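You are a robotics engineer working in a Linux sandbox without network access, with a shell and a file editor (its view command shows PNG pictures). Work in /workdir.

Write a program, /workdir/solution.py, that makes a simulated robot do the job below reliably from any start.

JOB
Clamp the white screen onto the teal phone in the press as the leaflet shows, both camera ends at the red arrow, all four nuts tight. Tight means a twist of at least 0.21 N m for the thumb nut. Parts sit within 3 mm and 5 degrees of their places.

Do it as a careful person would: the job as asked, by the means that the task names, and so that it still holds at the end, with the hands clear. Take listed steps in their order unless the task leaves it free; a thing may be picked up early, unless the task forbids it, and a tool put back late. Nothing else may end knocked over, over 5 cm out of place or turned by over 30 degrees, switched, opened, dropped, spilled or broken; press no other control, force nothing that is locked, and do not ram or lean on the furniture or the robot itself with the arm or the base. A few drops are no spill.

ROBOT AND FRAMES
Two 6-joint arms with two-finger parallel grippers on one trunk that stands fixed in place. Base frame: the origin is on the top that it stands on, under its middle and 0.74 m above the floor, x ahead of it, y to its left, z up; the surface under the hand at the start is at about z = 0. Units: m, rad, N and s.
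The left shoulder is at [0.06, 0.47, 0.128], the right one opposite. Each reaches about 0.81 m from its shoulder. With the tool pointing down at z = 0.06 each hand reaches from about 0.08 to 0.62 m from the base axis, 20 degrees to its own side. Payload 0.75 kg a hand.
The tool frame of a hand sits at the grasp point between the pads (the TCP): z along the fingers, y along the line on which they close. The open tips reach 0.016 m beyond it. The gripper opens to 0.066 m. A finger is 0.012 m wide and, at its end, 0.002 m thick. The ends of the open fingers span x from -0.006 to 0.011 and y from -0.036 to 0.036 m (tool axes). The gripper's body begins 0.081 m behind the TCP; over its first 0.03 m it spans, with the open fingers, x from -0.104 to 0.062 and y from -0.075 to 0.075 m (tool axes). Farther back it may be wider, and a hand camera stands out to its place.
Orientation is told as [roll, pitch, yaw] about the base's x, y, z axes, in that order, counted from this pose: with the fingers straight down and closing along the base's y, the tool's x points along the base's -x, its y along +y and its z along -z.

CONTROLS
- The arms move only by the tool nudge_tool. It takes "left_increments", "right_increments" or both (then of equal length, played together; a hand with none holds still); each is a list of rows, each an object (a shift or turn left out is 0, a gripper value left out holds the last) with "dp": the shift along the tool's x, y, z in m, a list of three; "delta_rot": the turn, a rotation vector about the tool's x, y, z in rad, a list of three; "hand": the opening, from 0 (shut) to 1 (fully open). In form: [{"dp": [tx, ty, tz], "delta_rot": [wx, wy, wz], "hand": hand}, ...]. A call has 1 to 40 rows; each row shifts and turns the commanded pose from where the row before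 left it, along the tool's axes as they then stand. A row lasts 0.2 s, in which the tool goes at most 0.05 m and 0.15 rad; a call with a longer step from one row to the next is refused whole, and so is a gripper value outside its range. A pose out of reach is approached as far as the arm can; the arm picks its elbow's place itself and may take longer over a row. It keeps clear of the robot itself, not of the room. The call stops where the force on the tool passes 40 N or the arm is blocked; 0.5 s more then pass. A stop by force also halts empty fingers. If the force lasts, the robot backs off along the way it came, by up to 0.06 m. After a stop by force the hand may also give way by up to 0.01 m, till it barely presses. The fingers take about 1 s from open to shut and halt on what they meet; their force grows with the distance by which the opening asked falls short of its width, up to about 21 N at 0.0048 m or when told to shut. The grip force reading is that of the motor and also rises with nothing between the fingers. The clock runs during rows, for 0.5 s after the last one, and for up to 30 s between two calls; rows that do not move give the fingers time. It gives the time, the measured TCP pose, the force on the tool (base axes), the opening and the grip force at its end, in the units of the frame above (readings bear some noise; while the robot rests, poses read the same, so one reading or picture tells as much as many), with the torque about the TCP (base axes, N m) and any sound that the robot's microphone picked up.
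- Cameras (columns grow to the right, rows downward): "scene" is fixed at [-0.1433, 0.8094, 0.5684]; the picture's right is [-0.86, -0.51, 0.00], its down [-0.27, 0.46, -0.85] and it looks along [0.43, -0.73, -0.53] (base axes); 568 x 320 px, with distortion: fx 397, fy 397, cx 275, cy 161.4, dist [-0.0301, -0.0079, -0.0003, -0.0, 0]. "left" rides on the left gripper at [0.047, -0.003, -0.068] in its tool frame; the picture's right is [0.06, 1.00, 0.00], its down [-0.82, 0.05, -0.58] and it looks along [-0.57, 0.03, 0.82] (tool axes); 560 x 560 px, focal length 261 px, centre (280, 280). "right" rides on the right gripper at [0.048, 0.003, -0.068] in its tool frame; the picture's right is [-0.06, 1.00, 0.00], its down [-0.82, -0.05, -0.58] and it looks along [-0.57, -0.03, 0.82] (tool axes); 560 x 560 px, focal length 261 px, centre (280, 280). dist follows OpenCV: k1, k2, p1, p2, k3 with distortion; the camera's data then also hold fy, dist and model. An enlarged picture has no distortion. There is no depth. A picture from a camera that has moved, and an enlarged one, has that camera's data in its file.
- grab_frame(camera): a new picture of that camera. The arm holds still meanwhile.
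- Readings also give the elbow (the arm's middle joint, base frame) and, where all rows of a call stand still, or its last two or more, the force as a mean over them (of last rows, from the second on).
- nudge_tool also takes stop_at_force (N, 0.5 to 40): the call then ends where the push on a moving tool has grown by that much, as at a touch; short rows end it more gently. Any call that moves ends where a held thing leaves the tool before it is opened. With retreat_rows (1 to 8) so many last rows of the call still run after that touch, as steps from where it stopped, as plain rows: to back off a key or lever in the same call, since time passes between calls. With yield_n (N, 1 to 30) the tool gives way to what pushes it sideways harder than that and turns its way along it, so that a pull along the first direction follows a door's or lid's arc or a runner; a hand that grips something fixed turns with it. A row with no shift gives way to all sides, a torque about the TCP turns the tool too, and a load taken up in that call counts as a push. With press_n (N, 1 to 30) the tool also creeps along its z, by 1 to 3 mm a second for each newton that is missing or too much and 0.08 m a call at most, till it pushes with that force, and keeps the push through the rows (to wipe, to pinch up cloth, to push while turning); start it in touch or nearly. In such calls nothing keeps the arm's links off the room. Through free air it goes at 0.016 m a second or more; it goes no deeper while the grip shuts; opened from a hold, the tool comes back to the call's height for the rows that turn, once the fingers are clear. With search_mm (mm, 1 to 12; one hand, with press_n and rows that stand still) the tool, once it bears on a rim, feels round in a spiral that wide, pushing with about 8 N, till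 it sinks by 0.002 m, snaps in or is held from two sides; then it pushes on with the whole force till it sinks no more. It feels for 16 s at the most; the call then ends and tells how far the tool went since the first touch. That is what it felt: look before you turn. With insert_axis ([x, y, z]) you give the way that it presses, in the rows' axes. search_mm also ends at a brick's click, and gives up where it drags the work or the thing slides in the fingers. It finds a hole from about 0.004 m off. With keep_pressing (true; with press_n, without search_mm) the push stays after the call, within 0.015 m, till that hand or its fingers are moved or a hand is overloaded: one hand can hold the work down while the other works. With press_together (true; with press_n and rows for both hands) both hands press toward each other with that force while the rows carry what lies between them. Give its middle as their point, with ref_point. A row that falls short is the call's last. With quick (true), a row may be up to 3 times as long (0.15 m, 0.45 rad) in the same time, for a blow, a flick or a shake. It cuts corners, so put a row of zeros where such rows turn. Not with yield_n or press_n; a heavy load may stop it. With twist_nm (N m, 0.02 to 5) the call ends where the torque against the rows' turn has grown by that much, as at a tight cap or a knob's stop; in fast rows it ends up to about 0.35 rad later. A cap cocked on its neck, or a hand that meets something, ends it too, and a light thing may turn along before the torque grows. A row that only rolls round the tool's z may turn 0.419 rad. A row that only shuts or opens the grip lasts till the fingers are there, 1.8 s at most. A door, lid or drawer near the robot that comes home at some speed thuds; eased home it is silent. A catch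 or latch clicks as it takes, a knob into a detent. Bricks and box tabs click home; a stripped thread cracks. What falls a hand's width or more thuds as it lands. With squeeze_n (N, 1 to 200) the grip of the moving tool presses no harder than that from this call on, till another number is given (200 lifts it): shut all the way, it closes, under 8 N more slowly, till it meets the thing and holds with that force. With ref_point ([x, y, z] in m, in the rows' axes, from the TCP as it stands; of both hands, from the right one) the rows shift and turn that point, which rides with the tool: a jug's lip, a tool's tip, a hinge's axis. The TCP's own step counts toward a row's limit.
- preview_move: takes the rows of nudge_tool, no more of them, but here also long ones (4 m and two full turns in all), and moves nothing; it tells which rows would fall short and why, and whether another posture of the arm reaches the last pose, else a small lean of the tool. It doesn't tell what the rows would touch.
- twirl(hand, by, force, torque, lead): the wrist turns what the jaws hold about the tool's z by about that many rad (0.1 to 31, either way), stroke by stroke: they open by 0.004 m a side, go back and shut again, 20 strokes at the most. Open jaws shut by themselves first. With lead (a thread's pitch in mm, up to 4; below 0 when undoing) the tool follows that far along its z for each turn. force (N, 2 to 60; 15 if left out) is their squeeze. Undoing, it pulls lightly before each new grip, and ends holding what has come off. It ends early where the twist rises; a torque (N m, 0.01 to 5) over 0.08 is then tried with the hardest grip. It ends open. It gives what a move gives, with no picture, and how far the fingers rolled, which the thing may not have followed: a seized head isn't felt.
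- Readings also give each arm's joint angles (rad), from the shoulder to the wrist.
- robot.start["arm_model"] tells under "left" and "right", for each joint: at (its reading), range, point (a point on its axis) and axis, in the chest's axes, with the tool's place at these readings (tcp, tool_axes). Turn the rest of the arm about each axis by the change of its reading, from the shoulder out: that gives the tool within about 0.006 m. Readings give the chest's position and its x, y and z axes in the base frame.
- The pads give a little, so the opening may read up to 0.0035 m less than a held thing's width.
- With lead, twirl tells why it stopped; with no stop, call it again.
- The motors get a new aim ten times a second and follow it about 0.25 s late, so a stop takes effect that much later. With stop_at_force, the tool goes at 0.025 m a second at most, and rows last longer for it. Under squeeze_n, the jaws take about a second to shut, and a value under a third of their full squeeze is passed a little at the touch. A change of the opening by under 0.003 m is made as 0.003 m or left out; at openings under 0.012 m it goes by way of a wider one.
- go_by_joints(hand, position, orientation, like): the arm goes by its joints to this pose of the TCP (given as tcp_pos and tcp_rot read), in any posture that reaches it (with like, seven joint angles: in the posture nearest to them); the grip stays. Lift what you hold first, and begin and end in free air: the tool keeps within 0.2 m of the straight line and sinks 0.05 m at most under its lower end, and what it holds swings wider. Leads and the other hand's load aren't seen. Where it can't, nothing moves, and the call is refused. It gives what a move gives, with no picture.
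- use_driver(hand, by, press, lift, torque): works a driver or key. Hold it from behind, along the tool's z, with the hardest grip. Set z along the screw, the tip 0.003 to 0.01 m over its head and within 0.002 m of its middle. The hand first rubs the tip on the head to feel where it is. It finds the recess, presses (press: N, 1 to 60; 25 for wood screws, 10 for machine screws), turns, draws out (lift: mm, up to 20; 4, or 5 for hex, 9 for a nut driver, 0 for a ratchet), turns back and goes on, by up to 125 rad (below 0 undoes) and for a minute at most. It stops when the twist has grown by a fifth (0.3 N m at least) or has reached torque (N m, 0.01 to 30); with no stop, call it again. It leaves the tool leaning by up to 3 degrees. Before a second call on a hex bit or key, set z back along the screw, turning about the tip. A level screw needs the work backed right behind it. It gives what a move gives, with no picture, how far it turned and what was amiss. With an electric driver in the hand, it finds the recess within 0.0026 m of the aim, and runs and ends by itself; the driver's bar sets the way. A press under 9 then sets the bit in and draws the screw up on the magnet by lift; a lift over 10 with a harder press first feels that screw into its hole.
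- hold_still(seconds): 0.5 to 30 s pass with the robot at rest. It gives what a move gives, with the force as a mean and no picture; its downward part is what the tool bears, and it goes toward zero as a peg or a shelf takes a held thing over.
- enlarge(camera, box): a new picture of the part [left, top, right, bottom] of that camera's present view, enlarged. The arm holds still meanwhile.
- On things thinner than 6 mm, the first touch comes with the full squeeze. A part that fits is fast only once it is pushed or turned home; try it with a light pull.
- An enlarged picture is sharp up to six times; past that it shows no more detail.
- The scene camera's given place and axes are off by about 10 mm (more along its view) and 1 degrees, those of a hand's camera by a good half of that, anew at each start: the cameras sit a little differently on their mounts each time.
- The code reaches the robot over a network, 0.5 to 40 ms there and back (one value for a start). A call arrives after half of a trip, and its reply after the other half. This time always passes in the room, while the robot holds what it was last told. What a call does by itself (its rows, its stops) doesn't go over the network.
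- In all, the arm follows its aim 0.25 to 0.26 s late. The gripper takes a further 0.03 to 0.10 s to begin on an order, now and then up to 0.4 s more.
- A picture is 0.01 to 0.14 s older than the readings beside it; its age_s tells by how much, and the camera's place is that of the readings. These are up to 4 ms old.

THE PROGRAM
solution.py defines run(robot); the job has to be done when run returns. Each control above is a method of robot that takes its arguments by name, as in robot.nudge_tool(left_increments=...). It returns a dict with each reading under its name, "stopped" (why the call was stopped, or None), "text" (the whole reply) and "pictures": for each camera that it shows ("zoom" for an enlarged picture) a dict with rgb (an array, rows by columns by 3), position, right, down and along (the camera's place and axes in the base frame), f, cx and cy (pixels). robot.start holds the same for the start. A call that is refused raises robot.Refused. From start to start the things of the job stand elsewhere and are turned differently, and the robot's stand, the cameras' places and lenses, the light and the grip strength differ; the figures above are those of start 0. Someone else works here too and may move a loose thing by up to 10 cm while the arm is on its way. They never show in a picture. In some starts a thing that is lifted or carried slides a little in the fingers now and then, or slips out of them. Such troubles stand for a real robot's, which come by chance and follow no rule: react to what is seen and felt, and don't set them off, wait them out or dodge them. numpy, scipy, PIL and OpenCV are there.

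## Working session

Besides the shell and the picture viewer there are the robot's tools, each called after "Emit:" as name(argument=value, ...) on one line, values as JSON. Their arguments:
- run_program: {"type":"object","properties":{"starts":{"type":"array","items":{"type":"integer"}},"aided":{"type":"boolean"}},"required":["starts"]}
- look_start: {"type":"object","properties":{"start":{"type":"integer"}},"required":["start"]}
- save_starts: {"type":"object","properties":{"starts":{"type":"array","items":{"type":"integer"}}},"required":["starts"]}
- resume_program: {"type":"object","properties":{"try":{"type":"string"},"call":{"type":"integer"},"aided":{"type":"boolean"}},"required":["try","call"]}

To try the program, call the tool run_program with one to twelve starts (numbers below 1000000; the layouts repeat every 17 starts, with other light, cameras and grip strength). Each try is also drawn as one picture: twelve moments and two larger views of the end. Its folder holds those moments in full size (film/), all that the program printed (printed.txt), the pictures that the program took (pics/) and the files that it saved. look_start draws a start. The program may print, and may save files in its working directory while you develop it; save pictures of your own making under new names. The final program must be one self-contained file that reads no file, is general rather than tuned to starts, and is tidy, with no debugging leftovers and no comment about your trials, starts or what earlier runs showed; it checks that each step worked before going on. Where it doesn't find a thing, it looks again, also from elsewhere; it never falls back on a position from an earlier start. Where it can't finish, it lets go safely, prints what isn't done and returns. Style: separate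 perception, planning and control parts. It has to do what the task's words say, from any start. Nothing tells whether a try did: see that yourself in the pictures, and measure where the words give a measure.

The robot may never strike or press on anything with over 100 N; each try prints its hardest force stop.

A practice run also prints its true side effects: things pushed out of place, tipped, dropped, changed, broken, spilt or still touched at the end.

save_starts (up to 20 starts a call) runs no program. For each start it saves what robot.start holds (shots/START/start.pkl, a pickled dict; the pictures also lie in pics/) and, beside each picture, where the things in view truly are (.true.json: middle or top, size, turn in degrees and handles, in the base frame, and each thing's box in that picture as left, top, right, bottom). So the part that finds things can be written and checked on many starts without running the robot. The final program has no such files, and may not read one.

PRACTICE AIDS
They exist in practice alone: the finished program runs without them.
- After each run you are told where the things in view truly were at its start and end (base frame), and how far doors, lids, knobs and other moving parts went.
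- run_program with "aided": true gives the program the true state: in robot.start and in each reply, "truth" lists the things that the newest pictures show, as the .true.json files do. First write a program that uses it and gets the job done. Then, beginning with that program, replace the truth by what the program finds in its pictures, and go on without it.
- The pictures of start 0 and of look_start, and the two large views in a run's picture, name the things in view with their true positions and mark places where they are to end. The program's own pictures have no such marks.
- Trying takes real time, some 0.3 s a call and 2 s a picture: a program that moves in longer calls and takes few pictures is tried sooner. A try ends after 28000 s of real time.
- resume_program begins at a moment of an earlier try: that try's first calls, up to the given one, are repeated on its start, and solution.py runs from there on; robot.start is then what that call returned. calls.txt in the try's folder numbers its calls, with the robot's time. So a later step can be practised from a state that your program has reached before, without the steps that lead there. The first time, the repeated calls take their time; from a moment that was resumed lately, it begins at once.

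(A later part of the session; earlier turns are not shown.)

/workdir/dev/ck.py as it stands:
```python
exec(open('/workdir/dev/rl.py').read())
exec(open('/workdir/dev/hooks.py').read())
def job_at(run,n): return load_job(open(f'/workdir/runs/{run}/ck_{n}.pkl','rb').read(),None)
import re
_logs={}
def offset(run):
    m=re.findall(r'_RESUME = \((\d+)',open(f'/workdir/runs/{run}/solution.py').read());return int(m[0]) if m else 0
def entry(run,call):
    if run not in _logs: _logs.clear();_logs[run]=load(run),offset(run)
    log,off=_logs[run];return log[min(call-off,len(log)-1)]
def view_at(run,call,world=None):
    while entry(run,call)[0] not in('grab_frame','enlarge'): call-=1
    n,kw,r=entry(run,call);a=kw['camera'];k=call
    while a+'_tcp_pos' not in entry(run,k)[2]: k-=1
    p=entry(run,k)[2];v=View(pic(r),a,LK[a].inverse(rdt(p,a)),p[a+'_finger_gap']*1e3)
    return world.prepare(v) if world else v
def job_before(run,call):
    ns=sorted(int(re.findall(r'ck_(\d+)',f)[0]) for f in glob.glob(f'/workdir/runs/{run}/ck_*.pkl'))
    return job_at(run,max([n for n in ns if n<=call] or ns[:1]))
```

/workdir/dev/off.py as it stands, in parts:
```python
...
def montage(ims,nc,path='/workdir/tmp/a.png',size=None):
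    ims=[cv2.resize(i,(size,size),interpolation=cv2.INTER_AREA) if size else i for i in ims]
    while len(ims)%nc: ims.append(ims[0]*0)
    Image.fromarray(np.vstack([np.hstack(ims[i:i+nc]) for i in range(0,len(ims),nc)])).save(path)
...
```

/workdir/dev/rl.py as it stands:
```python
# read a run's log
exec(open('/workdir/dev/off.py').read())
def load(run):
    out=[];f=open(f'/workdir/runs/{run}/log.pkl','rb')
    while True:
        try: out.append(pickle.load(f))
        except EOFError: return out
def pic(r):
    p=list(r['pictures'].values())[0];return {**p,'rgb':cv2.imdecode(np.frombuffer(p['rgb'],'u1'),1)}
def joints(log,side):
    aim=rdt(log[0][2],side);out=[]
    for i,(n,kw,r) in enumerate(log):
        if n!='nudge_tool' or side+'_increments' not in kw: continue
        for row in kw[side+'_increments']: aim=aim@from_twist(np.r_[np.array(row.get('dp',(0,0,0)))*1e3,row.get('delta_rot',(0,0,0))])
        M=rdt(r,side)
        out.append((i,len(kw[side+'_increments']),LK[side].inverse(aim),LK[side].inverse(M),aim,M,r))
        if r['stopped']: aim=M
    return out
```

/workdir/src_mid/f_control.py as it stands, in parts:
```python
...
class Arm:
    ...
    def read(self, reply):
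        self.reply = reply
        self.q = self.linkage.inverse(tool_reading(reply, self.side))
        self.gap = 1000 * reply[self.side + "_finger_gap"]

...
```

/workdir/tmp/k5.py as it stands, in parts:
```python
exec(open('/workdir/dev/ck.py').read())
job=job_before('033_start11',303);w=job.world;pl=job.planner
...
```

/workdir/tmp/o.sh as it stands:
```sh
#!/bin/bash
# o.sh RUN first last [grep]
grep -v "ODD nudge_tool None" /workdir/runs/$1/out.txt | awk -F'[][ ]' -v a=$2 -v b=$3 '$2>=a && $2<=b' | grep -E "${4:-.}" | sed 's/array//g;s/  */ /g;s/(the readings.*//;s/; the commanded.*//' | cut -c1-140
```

Emit:
run_program(starts=[17,22,24,27,29,32], aided=true)

```text
start 17: the program ran to its end; ended at 2377 s after 1603 calls; force stops 0; side effects: none; picture: runs/035_start17/film.png
truly, at the start (base frame, m): press base middle [0.401, 0.031, 0.028], turned -96.0 degrees; silicone pad middle [0.24, 0.275, 0.013], turned -96.0 degrees; teal phone body middle [0.257, 0.424, 0.014], turned -96.0 degrees; screen bezel middle [0.327, 0.266, 0.012], turned -96.0 degrees; white touch screen middle [0.344, 0.415, 0.012], turned -96.0 degrees; yellow cushion middle [0.415, 0.256, 0.014], turned -96.0 degrees; corner block middle [0.221, 0.083, 0.012], turned -145.0 degrees; spacer sleeve middle [0.272, 0.035, 0.011], turned -32.0 degrees; corner block middle [0.426, -0.139, 0.012], turned 0.0 degrees; spacer sleeve middle [0.383, -0.117, 0.011], turned 126.0 degrees; corner block middle [0.192, -0.291, 0.012], turned 167.0 degrees; spacer sleeve middle [0.474, -0.109, 0.011], turned 94.0 degrees; corner block middle [0.301, -0.121, 0.012], turned -76.0 degrees; spacer sleeve middle [0.273, -0.19, 0.011], turned -159.0 degrees; pressure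 plate middle [0.512, -0.318, 0.02], turned 25.0 degrees; thumb nut middle [0.192, -0.071, 0.008], turned 17.0 degrees
truly, at the end (base frame, m): press base middle [0.401, 0.031, 0.028], turned -97.0 degrees; pressure plate middle [0.401, 0.03, 0.059], turned 83.0 degrees; thumb nut middle [0.365, 0.122, 0.057], turned -9.0 degrees; thumb nut middle [0.346, -0.049, 0.057], turned 109.0 degrees; thumb nut middle [0.457, 0.111, 0.057], turned 19.0 degrees; thumb nut middle [0.437, -0.06, 0.057], turned 35.0 degrees; phone parts rest middle [0.332, 0.341, 0.006], turned -96.0 degrees

start 22: the program ran to its end; ended at 1849 s after 926 calls; force stops 0; side effects: none; picture: runs/035_start22/film.png
truly, at the start (base frame, m): press base middle [0.256, -0.012, 0.028], turned -165.0 degrees; silicone pad middle [0.286, 0.18, 0.013], turned -84.0 degrees; teal phone body middle [0.271, 0.329, 0.014], turned -84.0 degrees; screen bezel middle [0.373, 0.188, 0.012], turned -84.0 degrees; white touch screen middle [0.359, 0.337, 0.012], turned -84.0 degrees; yellow cushion middle [0.461, 0.197, 0.014], turned -84.0 degrees; corner block middle [0.243, -0.341, 0.012], turned 142.0 degrees; spacer sleeve middle [0.177, -0.265, 0.011], turned 175.0 degrees; corner block middle [0.113, -0.216, 0.012], turned 76.0 degrees; spacer sleeve middle [0.48, 0.07, 0.011], turned -4.0 degrees; corner block middle [0.273, -0.256, 0.012], turned 102.0 degrees; spacer sleeve middle [0.251, -0.168, 0.011], turned -73.0 degrees; corner block middle [0.448, -0.151, 0.012], turned -82.0 degrees; spacer sleeve middle [0.337, -0.463, 0.011], turned 159.0 degrees; pressure plate middle [0.511, -0.38, 0.02], turned -3.0 degrees; thumb nut middle [0.409, -0.024, 0.008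], turned 145.0 degrees
truly, at the end (base frame, m): press base middle [0.256, -0.012, 0.028], turned -165.0 degrees; silicone pad middle [0.256, -0.012, 0.02], turned 15.0 degrees; teal phone body middle [0.256, -0.011, 0.025], turned -165.0 degrees; screen bezel middle [0.256, -0.011, 0.029], turned 15.0 degrees; white touch screen middle [0.256, -0.012, 0.031], turned -164.0 degrees; yellow cushion middle [0.256, -0.012, 0.036], turned 15.0 degrees; corner block middle [0.193, -0.002, 0.024], turned 105.0 degrees; spacer sleeve middle [0.161, 0.01, 0.029], turned 130.0 degrees; corner block middle [0.306, 0.028, 0.024], turned 15.0 degrees; spacer sleeve middle [0.18, 0.178, 0.008], turned -150.0 degrees; corner block middle [0.206, -0.052, 0.024], turned -165.0 degrees; spacer sleeve middle [0.186, -0.079, 0.029], turned -57.0 degrees; corner block middle [0.319, -0.021, 0.024], turned -75.0 degrees; spacer sleeve middle [0.352, -0.033, 0.029], turned 173.0 degrees; pressure plate middle [0.511, -0.38, 0.02], turned -3.0 degrees; thumb nut middle [0.409, -0.024, 0.008], turned 145.0 degrees
<run_path>.Trouble: the work does not get on

start 24: the program ran to its end; ended at 1927 s after 1331 calls; force stops 0; side effects: none; picture: runs/035_start24/film.png
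truly, at the start (base frame, m): press base middle [0.3, -0.032, 0.028], turned -5.0 degrees; silicone pad middle [0.241, 0.189, 0.013], turned -86.0 degrees; teal phone body middle [0.23, 0.338, 0.014], turned -86.0 degrees; screen bezel middle [0.328, 0.195, 0.012], turned -86.0 degrees; white touch screen middle [0.318, 0.345, 0.012], turned -86.0 degrees; yellow cushion middle [0.416, 0.201, 0.014], turned -86.0 degrees; corner block middle [0.44, 0.042, 0.012], turned -60.0 degrees; corner block middle [0.366, -0.197, 0.012], turned 115.0 degrees; spacer sleeve middle [0.223, -0.323, 0.011], turned -139.0 degrees; corner block middle [0.113, -0.138, 0.012], turned -152.0 degrees; spacer sleeve middle [-0.008, -0.321, 0.011], turned 79.0 degrees; corner block middle [0.121, 0.059, 0.012], turned 37.0 degrees; spacer sleeve middle [0.14, -0.197, 0.011], turned -3.0 degrees; pressure plate middle [0.527, -0.294, 0.02], turned -173.0 degrees; thumb nut middle [0.328, -0.14, 0.008], turned 28.0 degrees; thumb nut middle [0.288, -0.203, 0.008], turned -58.0 degrees
truly, at the end (base frame, m): press base middle [0.288, -0.018, 0.028], turned 0.0 degrees; pressure plate middle [0.288, -0.017, 0.059], turned -180.0 degrees; thumb nut middle [0.374, -0.063, 0.057], turned 34.0 degrees; thumb nut middle [0.202, 0.028, 0.057], turned -31.0 degrees; thumb nut middle [0.374, 0.029, 0.057], turned 20.0 degrees; thumb nut middle [0.202, -0.064, 0.057], turned -148.0 degrees; phone parts rest middle [0.319, 0.269, 0.006], turned -86.0 degrees

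start 27: the program ran to its end; ended at 3330 s after 870 calls; force stops 0; side effects: none; picture: runs/035_start27/film.png
truly, at the start (base frame, m): press base middle [0.364, 0.068, 0.028], turned -110.0 degrees; silicone pad middle [0.203, 0.332, 0.013], turned -97.0 degrees; teal phone body middle [0.222, 0.481, 0.014], turned -97.0 degrees; screen bezel middle [0.29, 0.321, 0.012], turned -97.0 degrees; white touch screen middle [0.309, 0.47, 0.012], turned -97.0 degrees; yellow cushion middle [0.378, 0.31, 0.014], turned -97.0 degrees; corner block middle [0.297, -0.238, 0.012], turned -134.0 degrees; spacer sleeve middle [0.189, -0.255, 0.011], turned -153.0 degrees; corner block middle [0.236, 0.133, 0.012], turned 11.0 degrees; spacer sleeve middle [0.412, -0.376, 0.011], turned -173.0 degrees; spacer sleeve middle [0.256, -0.163, 0.011], turned -5.0 degrees; corner block middle [0.169, 0.049, 0.012], turned 17.0 degrees; spacer sleeve middle [0.217, -0.092, 0.011], turned 149.0 degrees; pressure plate middle [0.445, -0.25, 0.02], turned -180.0 degrees; thumb nut middle [0.388, -0.093, 0.008], turned -118.0 degrees; thumb nut middle [0.309, -0.146, 0.008], turned 84.0 degrees
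truly, at the end (base frame, m): press base middle [0.364, 0.068, 0.028], turned -110.0 degrees; silicone pad middle [0.203, 0.332, 0.013], turned -97.0 degrees; teal phone body middle [0.222, 0.481, 0.014], turned -97.0 degrees; screen bezel middle [0.29, 0.321, 0.012], turned -97.0 degrees; white touch screen middle [0.309, 0.47, 0.012], turned -97.0 degrees; yellow cushion middle [0.378, 0.31, 0.014], turned -97.0 degrees; corner block middle [0.32, 0.022, 0.024], turned 160.0 degrees; spacer sleeve middle [0.189, -0.255, 0.011], turned -153.0 degrees; corner block middle [0.408, 0.113, 0.024], turned -20.0 degrees; spacer sleeve middle [0.412, -0.376, 0.011], turned -173.0 degrees; corner block middle [0.367, 0.004, 0.024], turned -110.0 degrees; spacer sleeve middle [0.256, -0.163, 0.011], turned -5.0 degrees; corner block middle [0.377, 0.092, 0.028], turned -87.0 degrees; spacer sleeve middle [0.217, -0.092, 0.011], turned 149.0 degrees; pressure plate middle [0.445, -0.25, 0.02], turned -180.0 degrees; thumb nut middle [0.388, -0.093, 0.008], turned -118.0 degrees
<run_path>.Trouble: no arm can bring a corner block to its seat

start 29: the program ran to its end; ended at 1302 s after 467 calls; force stops 0; side effects: none; picture: runs/035_start29/film.png
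truly, at the start (base frame, m): press base middle [0.382, 0.061, 0.028], turned -72.0 degrees; silicone pad middle [0.292, 0.272, 0.013], turned -88.0 degrees; teal phone body middle [0.285, 0.421, 0.014], turned -88.0 degrees; screen bezel middle [0.38, 0.275, 0.012], turned -88.0 degrees; white touch screen middle [0.373, 0.425, 0.012], turned -88.0 degrees; yellow cushion middle [0.468, 0.279, 0.014], turned -88.0 degrees; corner block middle [0.22, 0.046, 0.012], turned -27.0 degrees; spacer sleeve middle [0.186, 0.105, 0.011], turned -67.0 degrees; corner block middle [0.017, -0.145, 0.012], turned 145.0 degrees; spacer sleeve middle [0.371, -0.397, 0.011], turned 176.0 degrees; corner block middle [0.205, -0.143, 0.012], turned -39.0 degrees; spacer sleeve middle [0.139, 0.057, 0.011], turned -91.0 degrees; corner block middle [0.277, -0.373, 0.012], turned -20.0 degrees; spacer sleeve middle [0.359, -0.333, 0.011], turned 37.0 degrees; pressure plate middle [0.461, -0.223, 0.02], turned -94.0 degrees; thumb nut middle [0.227, -0.038, 0.008], turned 73.0 degrees
truly, at the end (base frame, m): press base middle [0.35, 0.038, 0.028], turned -90.0 degrees; silicone pad middle [0.292, 0.272, 0.013], turned -88.0 degrees; teal phone body middle [0.285, 0.421, 0.014], turned -88.0 degrees; screen bezel middle [0.38, 0.275, 0.012], turned -88.0 degrees; white touch screen middle [0.373, 0.425, 0.012], turned -88.0 degrees; yellow cushion middle [0.468, 0.279, 0.014], turned -88.0 degrees; corner block middle [0.375, 0.096, 0.024], turned 0.0 degrees; spacer sleeve middle [0.186, 0.105, 0.011], turned -67.0 degrees; corner block middle [0.054, -0.052, 0.012], turned 95.0 degrees; spacer sleeve middle [0.371, -0.397, 0.011], turned 176.0 degrees; corner block middle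 [0.375, -0.021, 0.024], turned -90.0 degrees; spacer sleeve middle [0.139, 0.057, 0.011], turned -91.0 degrees; corner block middle [0.324, -0.02, 0.024], turned 180.0 degrees; pressure plate middle [0.461, -0.223, 0.02], turned -94.0 degrees; thumb nut middle [0.227, -0.038, 0.008], turned 73.0 degrees; thumb nut middle [0.228, -0.092, 0.008], turned 70.0 degrees
<run_path>.Trouble: no arm can bring a corner block to its seat

start 32: the program ran to its end; ended at 884 s after 355 calls; force stops 0; side effects: none; picture: runs/035_start32/film.png
truly, at the start (base frame, m): press base middle [0.321, 0.048, 0.028], turned 80.0 degrees; silicone pad middle [0.231, 0.273, 0.013], turned -93.0 degrees; teal phone body middle [0.24, 0.423, 0.014], turned -93.0 degrees; screen bezel middle [0.319, 0.268, 0.012], turned -93.0 degrees; white touch screen middle [0.328, 0.418, 0.012], turned -93.0 degrees; yellow cushion middle [0.407, 0.263, 0.014], turned -93.0 degrees; corner block middle [0.079, 0.123, 0.012], turned -52.0 degrees; spacer sleeve middle [0.212, -0.064, 0.011], turned -147.0 degrees; corner block middle [0.29, -0.322, 0.012], turned -51.0 degrees; spacer sleeve middle [0.122, -0.129, 0.011], turned 124.0 degrees; corner block middle [0.119, 0.031, 0.012], turned 94.0 degrees; spacer sleeve middle [0.212, 0.093, 0.011], turned 37.0 degrees; corner block middle [0.113, -0.059, 0.012], turned 122.0 degrees; spacer sleeve middle [0.291, -0.199, 0.011], turned -46.0 degrees; pressure plate middle [0.452, -0.282, 0.02], turned 60.0 degrees; thumb nut middle [0.39, -0.121, 0.008], turned 60.0 degrees
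truly, at the end (base frame, m): press base middle [0.321, 0.048, 0.028], turned 80.0 degrees; silicone pad middle [0.231, 0.273, 0.013], turned -93.0 degrees; teal phone body middle [0.24, 0.423, 0.014], turned -93.0 degrees; screen bezel middle [0.319, 0.268, 0.012], turned -93.0 degrees; white touch screen middle [0.328, 0.418, 0.012], turned -93.0 degrees; yellow cushion middle [0.407, 0.263, 0.014], turned -93.0 degrees; corner block middle [0.357, 0.1, 0.029], turned -148.0 degrees; spacer sleeve middle [0.212, -0.064, 0.011], turned -147.0 degrees; corner block middle [0.336, -0.014, 0.024], turned -100.0 degrees; spacer sleeve middle [0.122, -0.129, 0.011], turned 124.0 degrees; corner block middle [0.307, 0.11, 0.024], turned 80.0 degrees; spacer sleeve middle [0.212, 0.093, 0.011], turned 37.0 degrees; corner block middle [0.286, -0.005, 0.024], turned 170.0 degrees; spacer sleeve middle [0.291, -0.199, 0.011], turned -46.0 degrees; pressure plate middle [0.452, -0.282, 0.02], turned 60.0 degrees; thumb nut middle [0.39, -0.121, 0.008], turned 60.0 degrees
<run_path>.Trouble: no arm can bring a corner block to its seat
```

```bash
cd /workdir && cp -r src src_035; cat > tmp/r.sh <<'EOF'
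#!/bin/bash
# recovery view
/workdir/tmp/o.sh $1 ${2:-0} ${3:-9999} | grep -v -E "change|checkpoint|\] hold|\] take|\] twist|\] nut z|\] press|ready|above|arrived|\] down|\] try|\] in |RESULT|stud|check press|DOUBT" | sed 's/np.float64//g' | cut -c1-125
EOF
chmod +x tmp/r.sh; tmp/r.sh 035_start32 | head -50; echo; tmp/r.sh 035_start29 | head -45
```

```text
[0 0s] DROPS [('corner block', None), ('corner block', None), ('corner block', 1.0), ('sleeve', 0.9121113759221628), ('thumb 
[69 121s] stretch 516.17 [0. 0. 0. 0. 0. 0.] False
[69 121s] PLAN corner block right cost 0.22 tilt 0 seat [332.05 -11.89]
[104 182s] PLAN corner block left cost 1.72 tilt 30 seat [302.58 112.01]
[137 230s] PLAN corner block left cost 1.95 tilt 24 seat [352.33 103.19]
[154 266s] TROUBLE injected drop
[161 277s] search corner block [353.68 102.54]
[161 277s] suspect corner block [352. 102. 14.]
[163 279s] FOUND sup 0.83 col 1.00 seen 1.00 (([352.87, 101.97, 12.83]), ([-0.05, -0.87, 0.49]))
[163 279s] PLAN corner block right cost 2.62 tilt 30 seat [282.16 -2.95]
[193 342s] TROUBLE no arm can bring a corner block to its seat
[199 350s] search corner block [282.17 -3.07]
[199 350s] NEW sleeve [301.83 347.34 0. ]
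[201 352s] FOUND None None
[201 352s] suspect corner block [284. -2. 14.]
[203 356s] suspect corner block [332. -10. 14.]
[205 357s] suspect corner block [302. 112. 14.]
[207 359s] suspect corner block [282. -4. 21.]
[209 360s] FOUND sup 0.97 col 1.00 seen 0.74 (([282.24, -3.37, 13.06]), ([-0.03, 0. , 1. ]))
[209 360s] suspect corner block [330. -12. 21.]
[211 376s] FOUND sup 0.93 col 1.00 seen 0.80 (([332.17, -11.69, 12.91]), ([0., 0., 1.]))
[211 376s] suspect corner block [300. 104. 21.]
[213 393s] FOUND sup 0.93 col 0.97 seen 0.79 (([302.33, 111.46, 13.05]), ([-0., -0., 1.]))
[216 413s] search corner block [220. -80.]
[216 413s] suspect corner block [304. 110. 14.]
[218 415s] suspect corner block [332. -8. 14.]
[220 416s] suspect corner block [284. -0. 14.]
[222 418s] suspect corner block [300. 100. 21.]
[224 419s] FOUND sup 0.72 col 0.97 seen 0.99 (([300.11, 105.64, 16.91]), ([-0.01, 0.01, 1. ]))
[224 419s] suspect corner block [282. -4. 21.]
[226 435s] FOUND sup 0.94 col 0.96 seen 0.76 (([281.7 , -3.55, 12.95]), ([0., 0., 1.]))
[226 435s] suspect corner block [328. -12. 21.]
[228 451s] FOUND sup 0.86 col 0.96 seen 0.79 (([331.72, -12.15, 13.17]), ([0., 0., 1.]))
[232 477s] search corner block [220. 80.]
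[232 477s] suspect corner block [330. -10. 14.]
[234 480s] suspect corner block [288. -4. 14.]
[236 481s] suspect corner block [306. 112. 14.]
[238 482s] suspect corner block [326. -4. 21.]
[240 483s] FOUND sup 0.97 col 0.95 seen 0.87 (([331.99, -11.21, 13.09]), ([0., 0., 1.]))
[240 483s] suspect corner block [284. 2. 21.]
[242 499s] FOUND sup 0.99 col 0.93 seen 0.79 (([281.85, -2.85, 12.8 ]), ([0., 0., 1.]))
[242 499s] suspect corner block [304. 112. 21.]
[244 514s] FOUND sup 0.96 col 0.94 seen 0.79 (([302.41, 111.99, 13.34]), ([-0., 0., 1.]))
[248 538s] search corner block [380. -80.]
[248 538s] suspect corner block [282. -0. 14.]
[250 540s] suspect corner block [328. -8. 14.]
[252 541s] FOUND None None
[252 541s] suspect corner block [282. -4. 21.]
[254 554s] FOUND sup 1.00 col 1.00 seen 0.58 (([282.44, -3.33, 13.07]), ([-0., 0., 1.]))
[254 554s] suspect corner block [330. -12. 21.]

[0 0s] DROPS [('corner block', None), ('corner block', None), ('corner block', None), ('corner block', 0.21490080194558184), 
[63 106s] stretch 608.81 [0. 0. 0. 0. 0. 0.] ('left', 15)
[100 162s] stretch 540.93 [-32.24 -23.05 0. 0. 0. -17.83] False
[100 162s] PLAN corner block left cost 0.05 tilt 0 seat [374.02 97.84]
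[129 194s] PLAN corner block right cost 0.24 tilt 0 seat [322.14 -18.85]
[163 244s] PLAN corner block right cost 0.75 tilt 0 seat [372.66 -18.93]
[192 279s] PLAN corner block right cost 0.31 tilt 0 table [180. 0.]
[210 310s] TROUBLE injected drop
[217 320s] search corner block [ 69.68 -167.55]
[217 320s] NEW corner block [ 51.64 -48.23 0. ]
[219 322s] FOUND sup 0.82 col 0.83 seen 1.00 (([ 52.01, -50.39, -2.11]), ([-0.02, 1. , 0.02]))
[219 322s] TROUBLE no arm can bring a corner block to its seat
[228 351s] search corner block [321.95 -5.28]
[228 351s] suspect corner block [374. -18. 14.]
[230 353s] suspect corner block [324. -18. 14.]
[232 354s] suspect corner block [372. 94. 14.]
[234 355s] suspect corner block [324. -18. 21.]
[236 356s] FOUND sup 0.98 col 1.00 seen 0.64 (([322.71, -19.05, 12.84]), ([0. , 0.01, 1. ]))
[236 356s] suspect corner block [370. -16. 21.]
[238 372s] FOUND sup 0.98 col 0.97 seen 0.80 (([373.02, -19.24, 12.72]), ([0.01, 0.01, 1. ]))
[238 372s] suspect corner block [370. 90. 21.]
[240 389s] FOUND sup 0.96 col 0.97 seen 0.85 (([373.47, 96.65, 13.08]), ([0.01, 0. , 1. ]))
[243 408s] search corner block [380. -80.]
[243 408s] NEW thumb nut [226. -36.7 0. ]
[245 410s] suspect corner block [374. -14. 14.]
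[247 411s] suspect corner block [322. -16. 14.]
[249 412s] suspect corner block [374. 90. 14.]
[251 413s] FOUND sup 0.87 col 0.97 seen 0.77 (([373.59, 95.69, 13.25]), ([0.01, 0. , 1. ]))
[251 413s] suspect corner block [374. -18. 21.]
[253 430s] FOUND sup 0.74 col 0.94 seen 0.83 (([372.81, -21.17, 16.11]), ([ 0.01, -0.01, 1. ]))
[253 430s] suspect corner block [374. 88. 21.]
[255 446s] FOUND sup 0.84 col 0.97 seen 0.77 (([373.68, 95.77, 13.44]), ([0.01, 0.01, 1. ]))
[255 446s] suspect corner block [326. -18. 21.]
[257 463s] FOUND sup 0.97 col 1.00 seen 0.66 (([323.16, -18.84, 12.42]), ([-0. , -0.01, 1. ]))
[257 463s] suspect corner block [370. -26. 35.]
[259 479s] FOUND sup 0.64 col 0.94 seen 1.00 (([371.62, -27.02, 27.24]), ([0.02, 0.05, 1. ]))
[259 479s] PLAN corner block right cost 0.49 tilt 12 table [180. 0.]
[262 501s] NEW corner block [ 72.6 -50.58 0. ]
[264 504s] FOUND sup 0.79 col 1.00 seen 1.00 (([ 67.71, -50.03, -1.23]), ([-0.01, 0.38, -0.93]))
[266 520s] FOUND None None
[266 520s] TROUBLE no arm can bring a corner block to its seat
[272 545s] search corner block [373.6 -23.12]
[272 545s] suspect corner block [374. -18. 14.]
[274 547s] suspect corner block [324. -16. 14.]
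[276 548s] suspect corner block [372. 94. 14.]
```

```bash
cd /workdir && tmp/r.sh 035_start27 | grep -v suspect | head -30; echo; tmp/r.sh 035_start22 | grep -v suspect | sed -n '12,62p'
```

```text
[0 0s] DROPS [('corner block', 1.0), ('sleeve', None), ('sleeve', None), ('sleeve', None), ('sleeve', 0.3061864488833361), ('
[63 103s] stretch 540.65 [0. 0. 0. 0. 0. 0.] False
[63 103s] PLAN corner block left cost 0.05 tilt 0 seat [404.91 114.71]
[79 141s] TROUBLE injected drop
[86 150s] search corner block [406.44 120.1 ]
[88 152s] FOUND None None
[90 168s] FOUND None None
[93 186s] search corner block [380. 80.]
[95 188s] FOUND None None
[97 205s] FOUND None None
[99 221s] FOUND None None
[101 239s] FOUND None None
[104 259s] search corner block [380. 240.]
[107 264s] search corner block [540. 80.]
[110 268s] search corner block [540. 240.]
[113 274s] search corner block [406.44 120.1 ]
[115 276s] FOUND None None
[117 293s] FOUND None None
[119 310s] FOUND None None
[123 337s] search corner block [406.44 120.1 ]
[123 337s] NEW thumb nut [ 108.17 -115.5 0. ]
[127 340s] FOUND None None
[129 357s] FOUND None None
[132 379s] search corner block [220. 80.]
[134 383s] FOUND None None
[136 398s] FOUND None None
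[138 411s] FOUND sup 1.00 col 1.00 seen 0.63 (([233.86, 135.53, 0.66]), ([-0., 0., 1.]))
[140 425s] FOUND sup 0.85 col 1.00 seen 0.51 (([373.5 , 94.23, 8.64]), ([ 0.34, 0.9 , -0.26]))
[140 425s] PLAN corner block left cost 0.05 tilt 0 seat [404.91 114.71]
[166 474s] ODD nudge_tool stopped in row 3 (left hand): it sank and bears again, or is held from two sides

[145 277s] FOUND sup 0.77 col 1.00 seen 1.00 (([ 406.41, -154.65, 2.38]), ([0.02, 0.82, 0.57]))
[145 277s] PLAN corner block right cost 3.66 tilt 30 table [ 200. -140.]
[150 304s] FOUND None None
[153 322s] search corner block [ 409.17 -149.27]
[155 324s] FOUND None None
[158 343s] search corner block [380. -80.]
[160 346s] FOUND None None
[163 366s] search corner block [ 380. -240.]
[165 370s] FOUND None None
[168 390s] search corner block [540. -80.]
[171 394s] search corner block [ 540. -240.]
[173 396s] FOUND None None
[176 419s] search corner block [ 409.17 -149.27]
[178 422s] FOUND None None
[180 438s] FOUND sup 0.98 col 1.00 seen 0.78 (([192.89, -2.8 , 11.46]), ([0.01, 0. , 1. ]))
[182 452s] FOUND sup 0.85 col 0.95 seen 0.87 (([195.86, -4.93, 14.19]), ([-0., 0., 1.]))
[186 476s] search corner block [ 409.17 -149.27]
[186 476s] NEW corner block [ 400.43 -146. 0. ]
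[188 479s] FOUND sup 0.81 col 0.71 seen 1.00 (([ 406.03, -146.73, -0.12]), ([ 0.57, 0.58, -0.58]))
[188 479s] PLAN corner block right cost 0.97 tilt 103 table [ 116.5 -150.9]
[193 500s] FOUND sup 0.68 col 1.00 seen 1.00 (([ 406.22, -148. , -1.41]), ([ 0.57, 0.57, -0.59]))
[196 515s] FOUND sup 0.65 col 0.98 seen 1.00 (([ 406.1 , -147.76, -0.91]), ([ 0.58, 0.57, -0.58]))
[199 534s] TROUBLE the fingers did not close on the corner block
[205 545s] PLAN corner block right cost 1.26 tilt 87 table [ 120.09 -149.67]
[210 552s] FOUND sup 0.83 col 0.71 seen 1.00 (([ 406.38, -145.13, 1.74]), ([ 0.59, 0.57, -0.58]))
[222 580s] TROUBLE the corner block is not as it should be in the fingers
[229 588s] PLAN corner block right cost 0.98 tilt 102 table [ 116.35 -150.85]
[232 594s] NEW corner block [436.57 38.77 0. ]
[234 597s] FOUND sup 0.82 col 0.88 seen 1.00 (([435.77, 36.28, -0.19]), ([-0., -1., 0.]))
[236 614s] FOUND None None
[236 614s] PLAN corner block left cost 1.31 tilt 72 table [154. 190.39]
[242 644s] FOUND sup 0.77 col 1.00 seen 1.00 (([436.63, 40.56, -0.1 ]), ([ 0.01, -1. , 0.04]))
[245 663s] FOUND sup 0.76 col 1.00 seen 1.00 (([436.21, 40.58, 0.37]), ([ 0.01, -1. , -0.01]))
[257 698s] put down [159.29 179.39 0. ] [ 0. -1. -0.] [-0.72 -0.62 0.67 -0.01 0.19 -0.14]
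[260 702s] PLAN corner block right cost 2.18 tilt 47 table [ 118.96 -141.8 ]
[269 717s] FOUND sup 0.85 col 0.87 seen 1.00 (([159.21, 179.43, 0.31]), ([-0., -1., 0.]))
[282 758s] put down [ 120.67 -139.13 -0. ] [ 0. -0. 1.] [0.68 0.86 0.77 0.09 0. 0.12]
[285 763s] PLAN corner block right cost 0.23 tilt 0 seat [206.8 -51.92]
[312 807s] ODD nudge_tool stopped in row 3 (right hand): it sank and bears again, or is held from two sides
[317 812s] PLAN corner block right cost 0.31 tilt 12 seat [320.07 -21.31]
[346 844s] PLAN corner block right cost 0.49 tilt 12 seat [306.7 27.59]
[382 887s] PLAN silicone pad left cost 1.66 tilt 0 seat [257.01 -12.16]
[399 921s] TROUBLE injected drop
[406 928s] search silicone pad [284.73 169.31]
[406 928s] NEW silicone pad [284.48 169.66 11. ]
[408 930s] PLAN silicone pad left cost 1.72 tilt 6 seat [257.01 -12.16]
[437 966s] PLAN phone left cost 0.72 tilt 0 seat [256.97 -11.27]
[467 1001s] PLAN bezel left cost 0.67 tilt 0 seat [255.45 -11.53]
[500 1038s] PLAN screen left cost 0.73 tilt 0 seat [256.69 -11.46]
[529 1071s] PLAN cushion left cost 0.67 tilt 0 seat [255.69 -11.81]
[559 1105s] PLAN sleeve right cost 0.00 tilt 0 seat [185.63 -78.53]
```

```bash
cd /workdir && tmp/r.sh 035_start22 620 | grep -v suspect | head -24; python - <<'EOF'
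exec(open('/workdir/dev/ck.py').read())
ims=[]
for run,cs in (('035_start32',(163,)),('035_start29',(219,)),('035_start27',(88,117,140)),('035_start22',(145,150,188))):
    for c in cs:
        im=np.ascontiguousarray(view_at(run,c).rgb[::-1,::-1]);im=(255*(im/255)**.7).astype('u1');cv2.putText(im,run[-2:]+' '+str(c),(5,35),0,1.2,(255,0,0),2);ims.append(im)
montage(ims,4,size=340)
EOF
```

```text
[622 1178s] PLAN sleeve right cost 0.08 tilt 0 seat [352.27 -33.44]
[656 1220s] PLAN sleeve left cost 0.65 tilt 18 seat [327.67 55.48]
[674 1250s] TROUBLE injected drop
[681 1259s] search sleeve [328. 57.98]
[683 1262s] FOUND None None
[685 1265s] FOUND None None
[687 1268s] FOUND None None
[690 1273s] search sleeve [380. 80.]
[690 1273s] NEW sleeve [442.7 86.23 0. ]
[692 1275s] FOUND sup 0.96 col 0.77 seen 1.00 (([448.31, 82.59, 0.21]), ([-1. , -0.02, 0. ]))
[692 1275s] PLAN sleeve left cost 0.18 tilt 96 table [174.75 189.09]
[695 1280s] NEW sleeve [536.17 9.65 0. ]
[697 1282s] FOUND sup 0.47 col 0.75 seen 0.70 (([543.44, 9.48, -0.42]), ([0.02, 0.01, 1. ]))
[713 1303s] put down [180.32 178.81 0. ] [-0.01 1. -0. ] [ 0.33 -1.15 -0.03 -0.26 0.1 -0.44]
[716 1308s] PLAN sleeve right cost 2.31 tilt 47 table [ 218.18 -180. ]
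[722 1320s] FOUND None None
[726 1334s] search sleeve [185.11 169.05]
[726 1334s] NEW sleeve [180.58 178.07 0. ]
[728 1336s] FOUND sup 0.95 col 1.00 seen 1.00 (([180.64, 178.72, 0.75]), ([-1. , 0.09, -0.01]))
[728 1336s] PLAN sleeve right cost 2.30 tilt 47 table [ 218.18 -180. ]
[734 1351s] FOUND None None
[738 1366s] search sleeve [184.39 170.57]
[738 1366s] NEW sleeve [180.48 178.02 0. ]
[740 1367s] FOUND sup 0.96 col 1.00 seen 1.00 (([180.71, 178.7 , 0.21]), ([-1., 0., -0.]))
```

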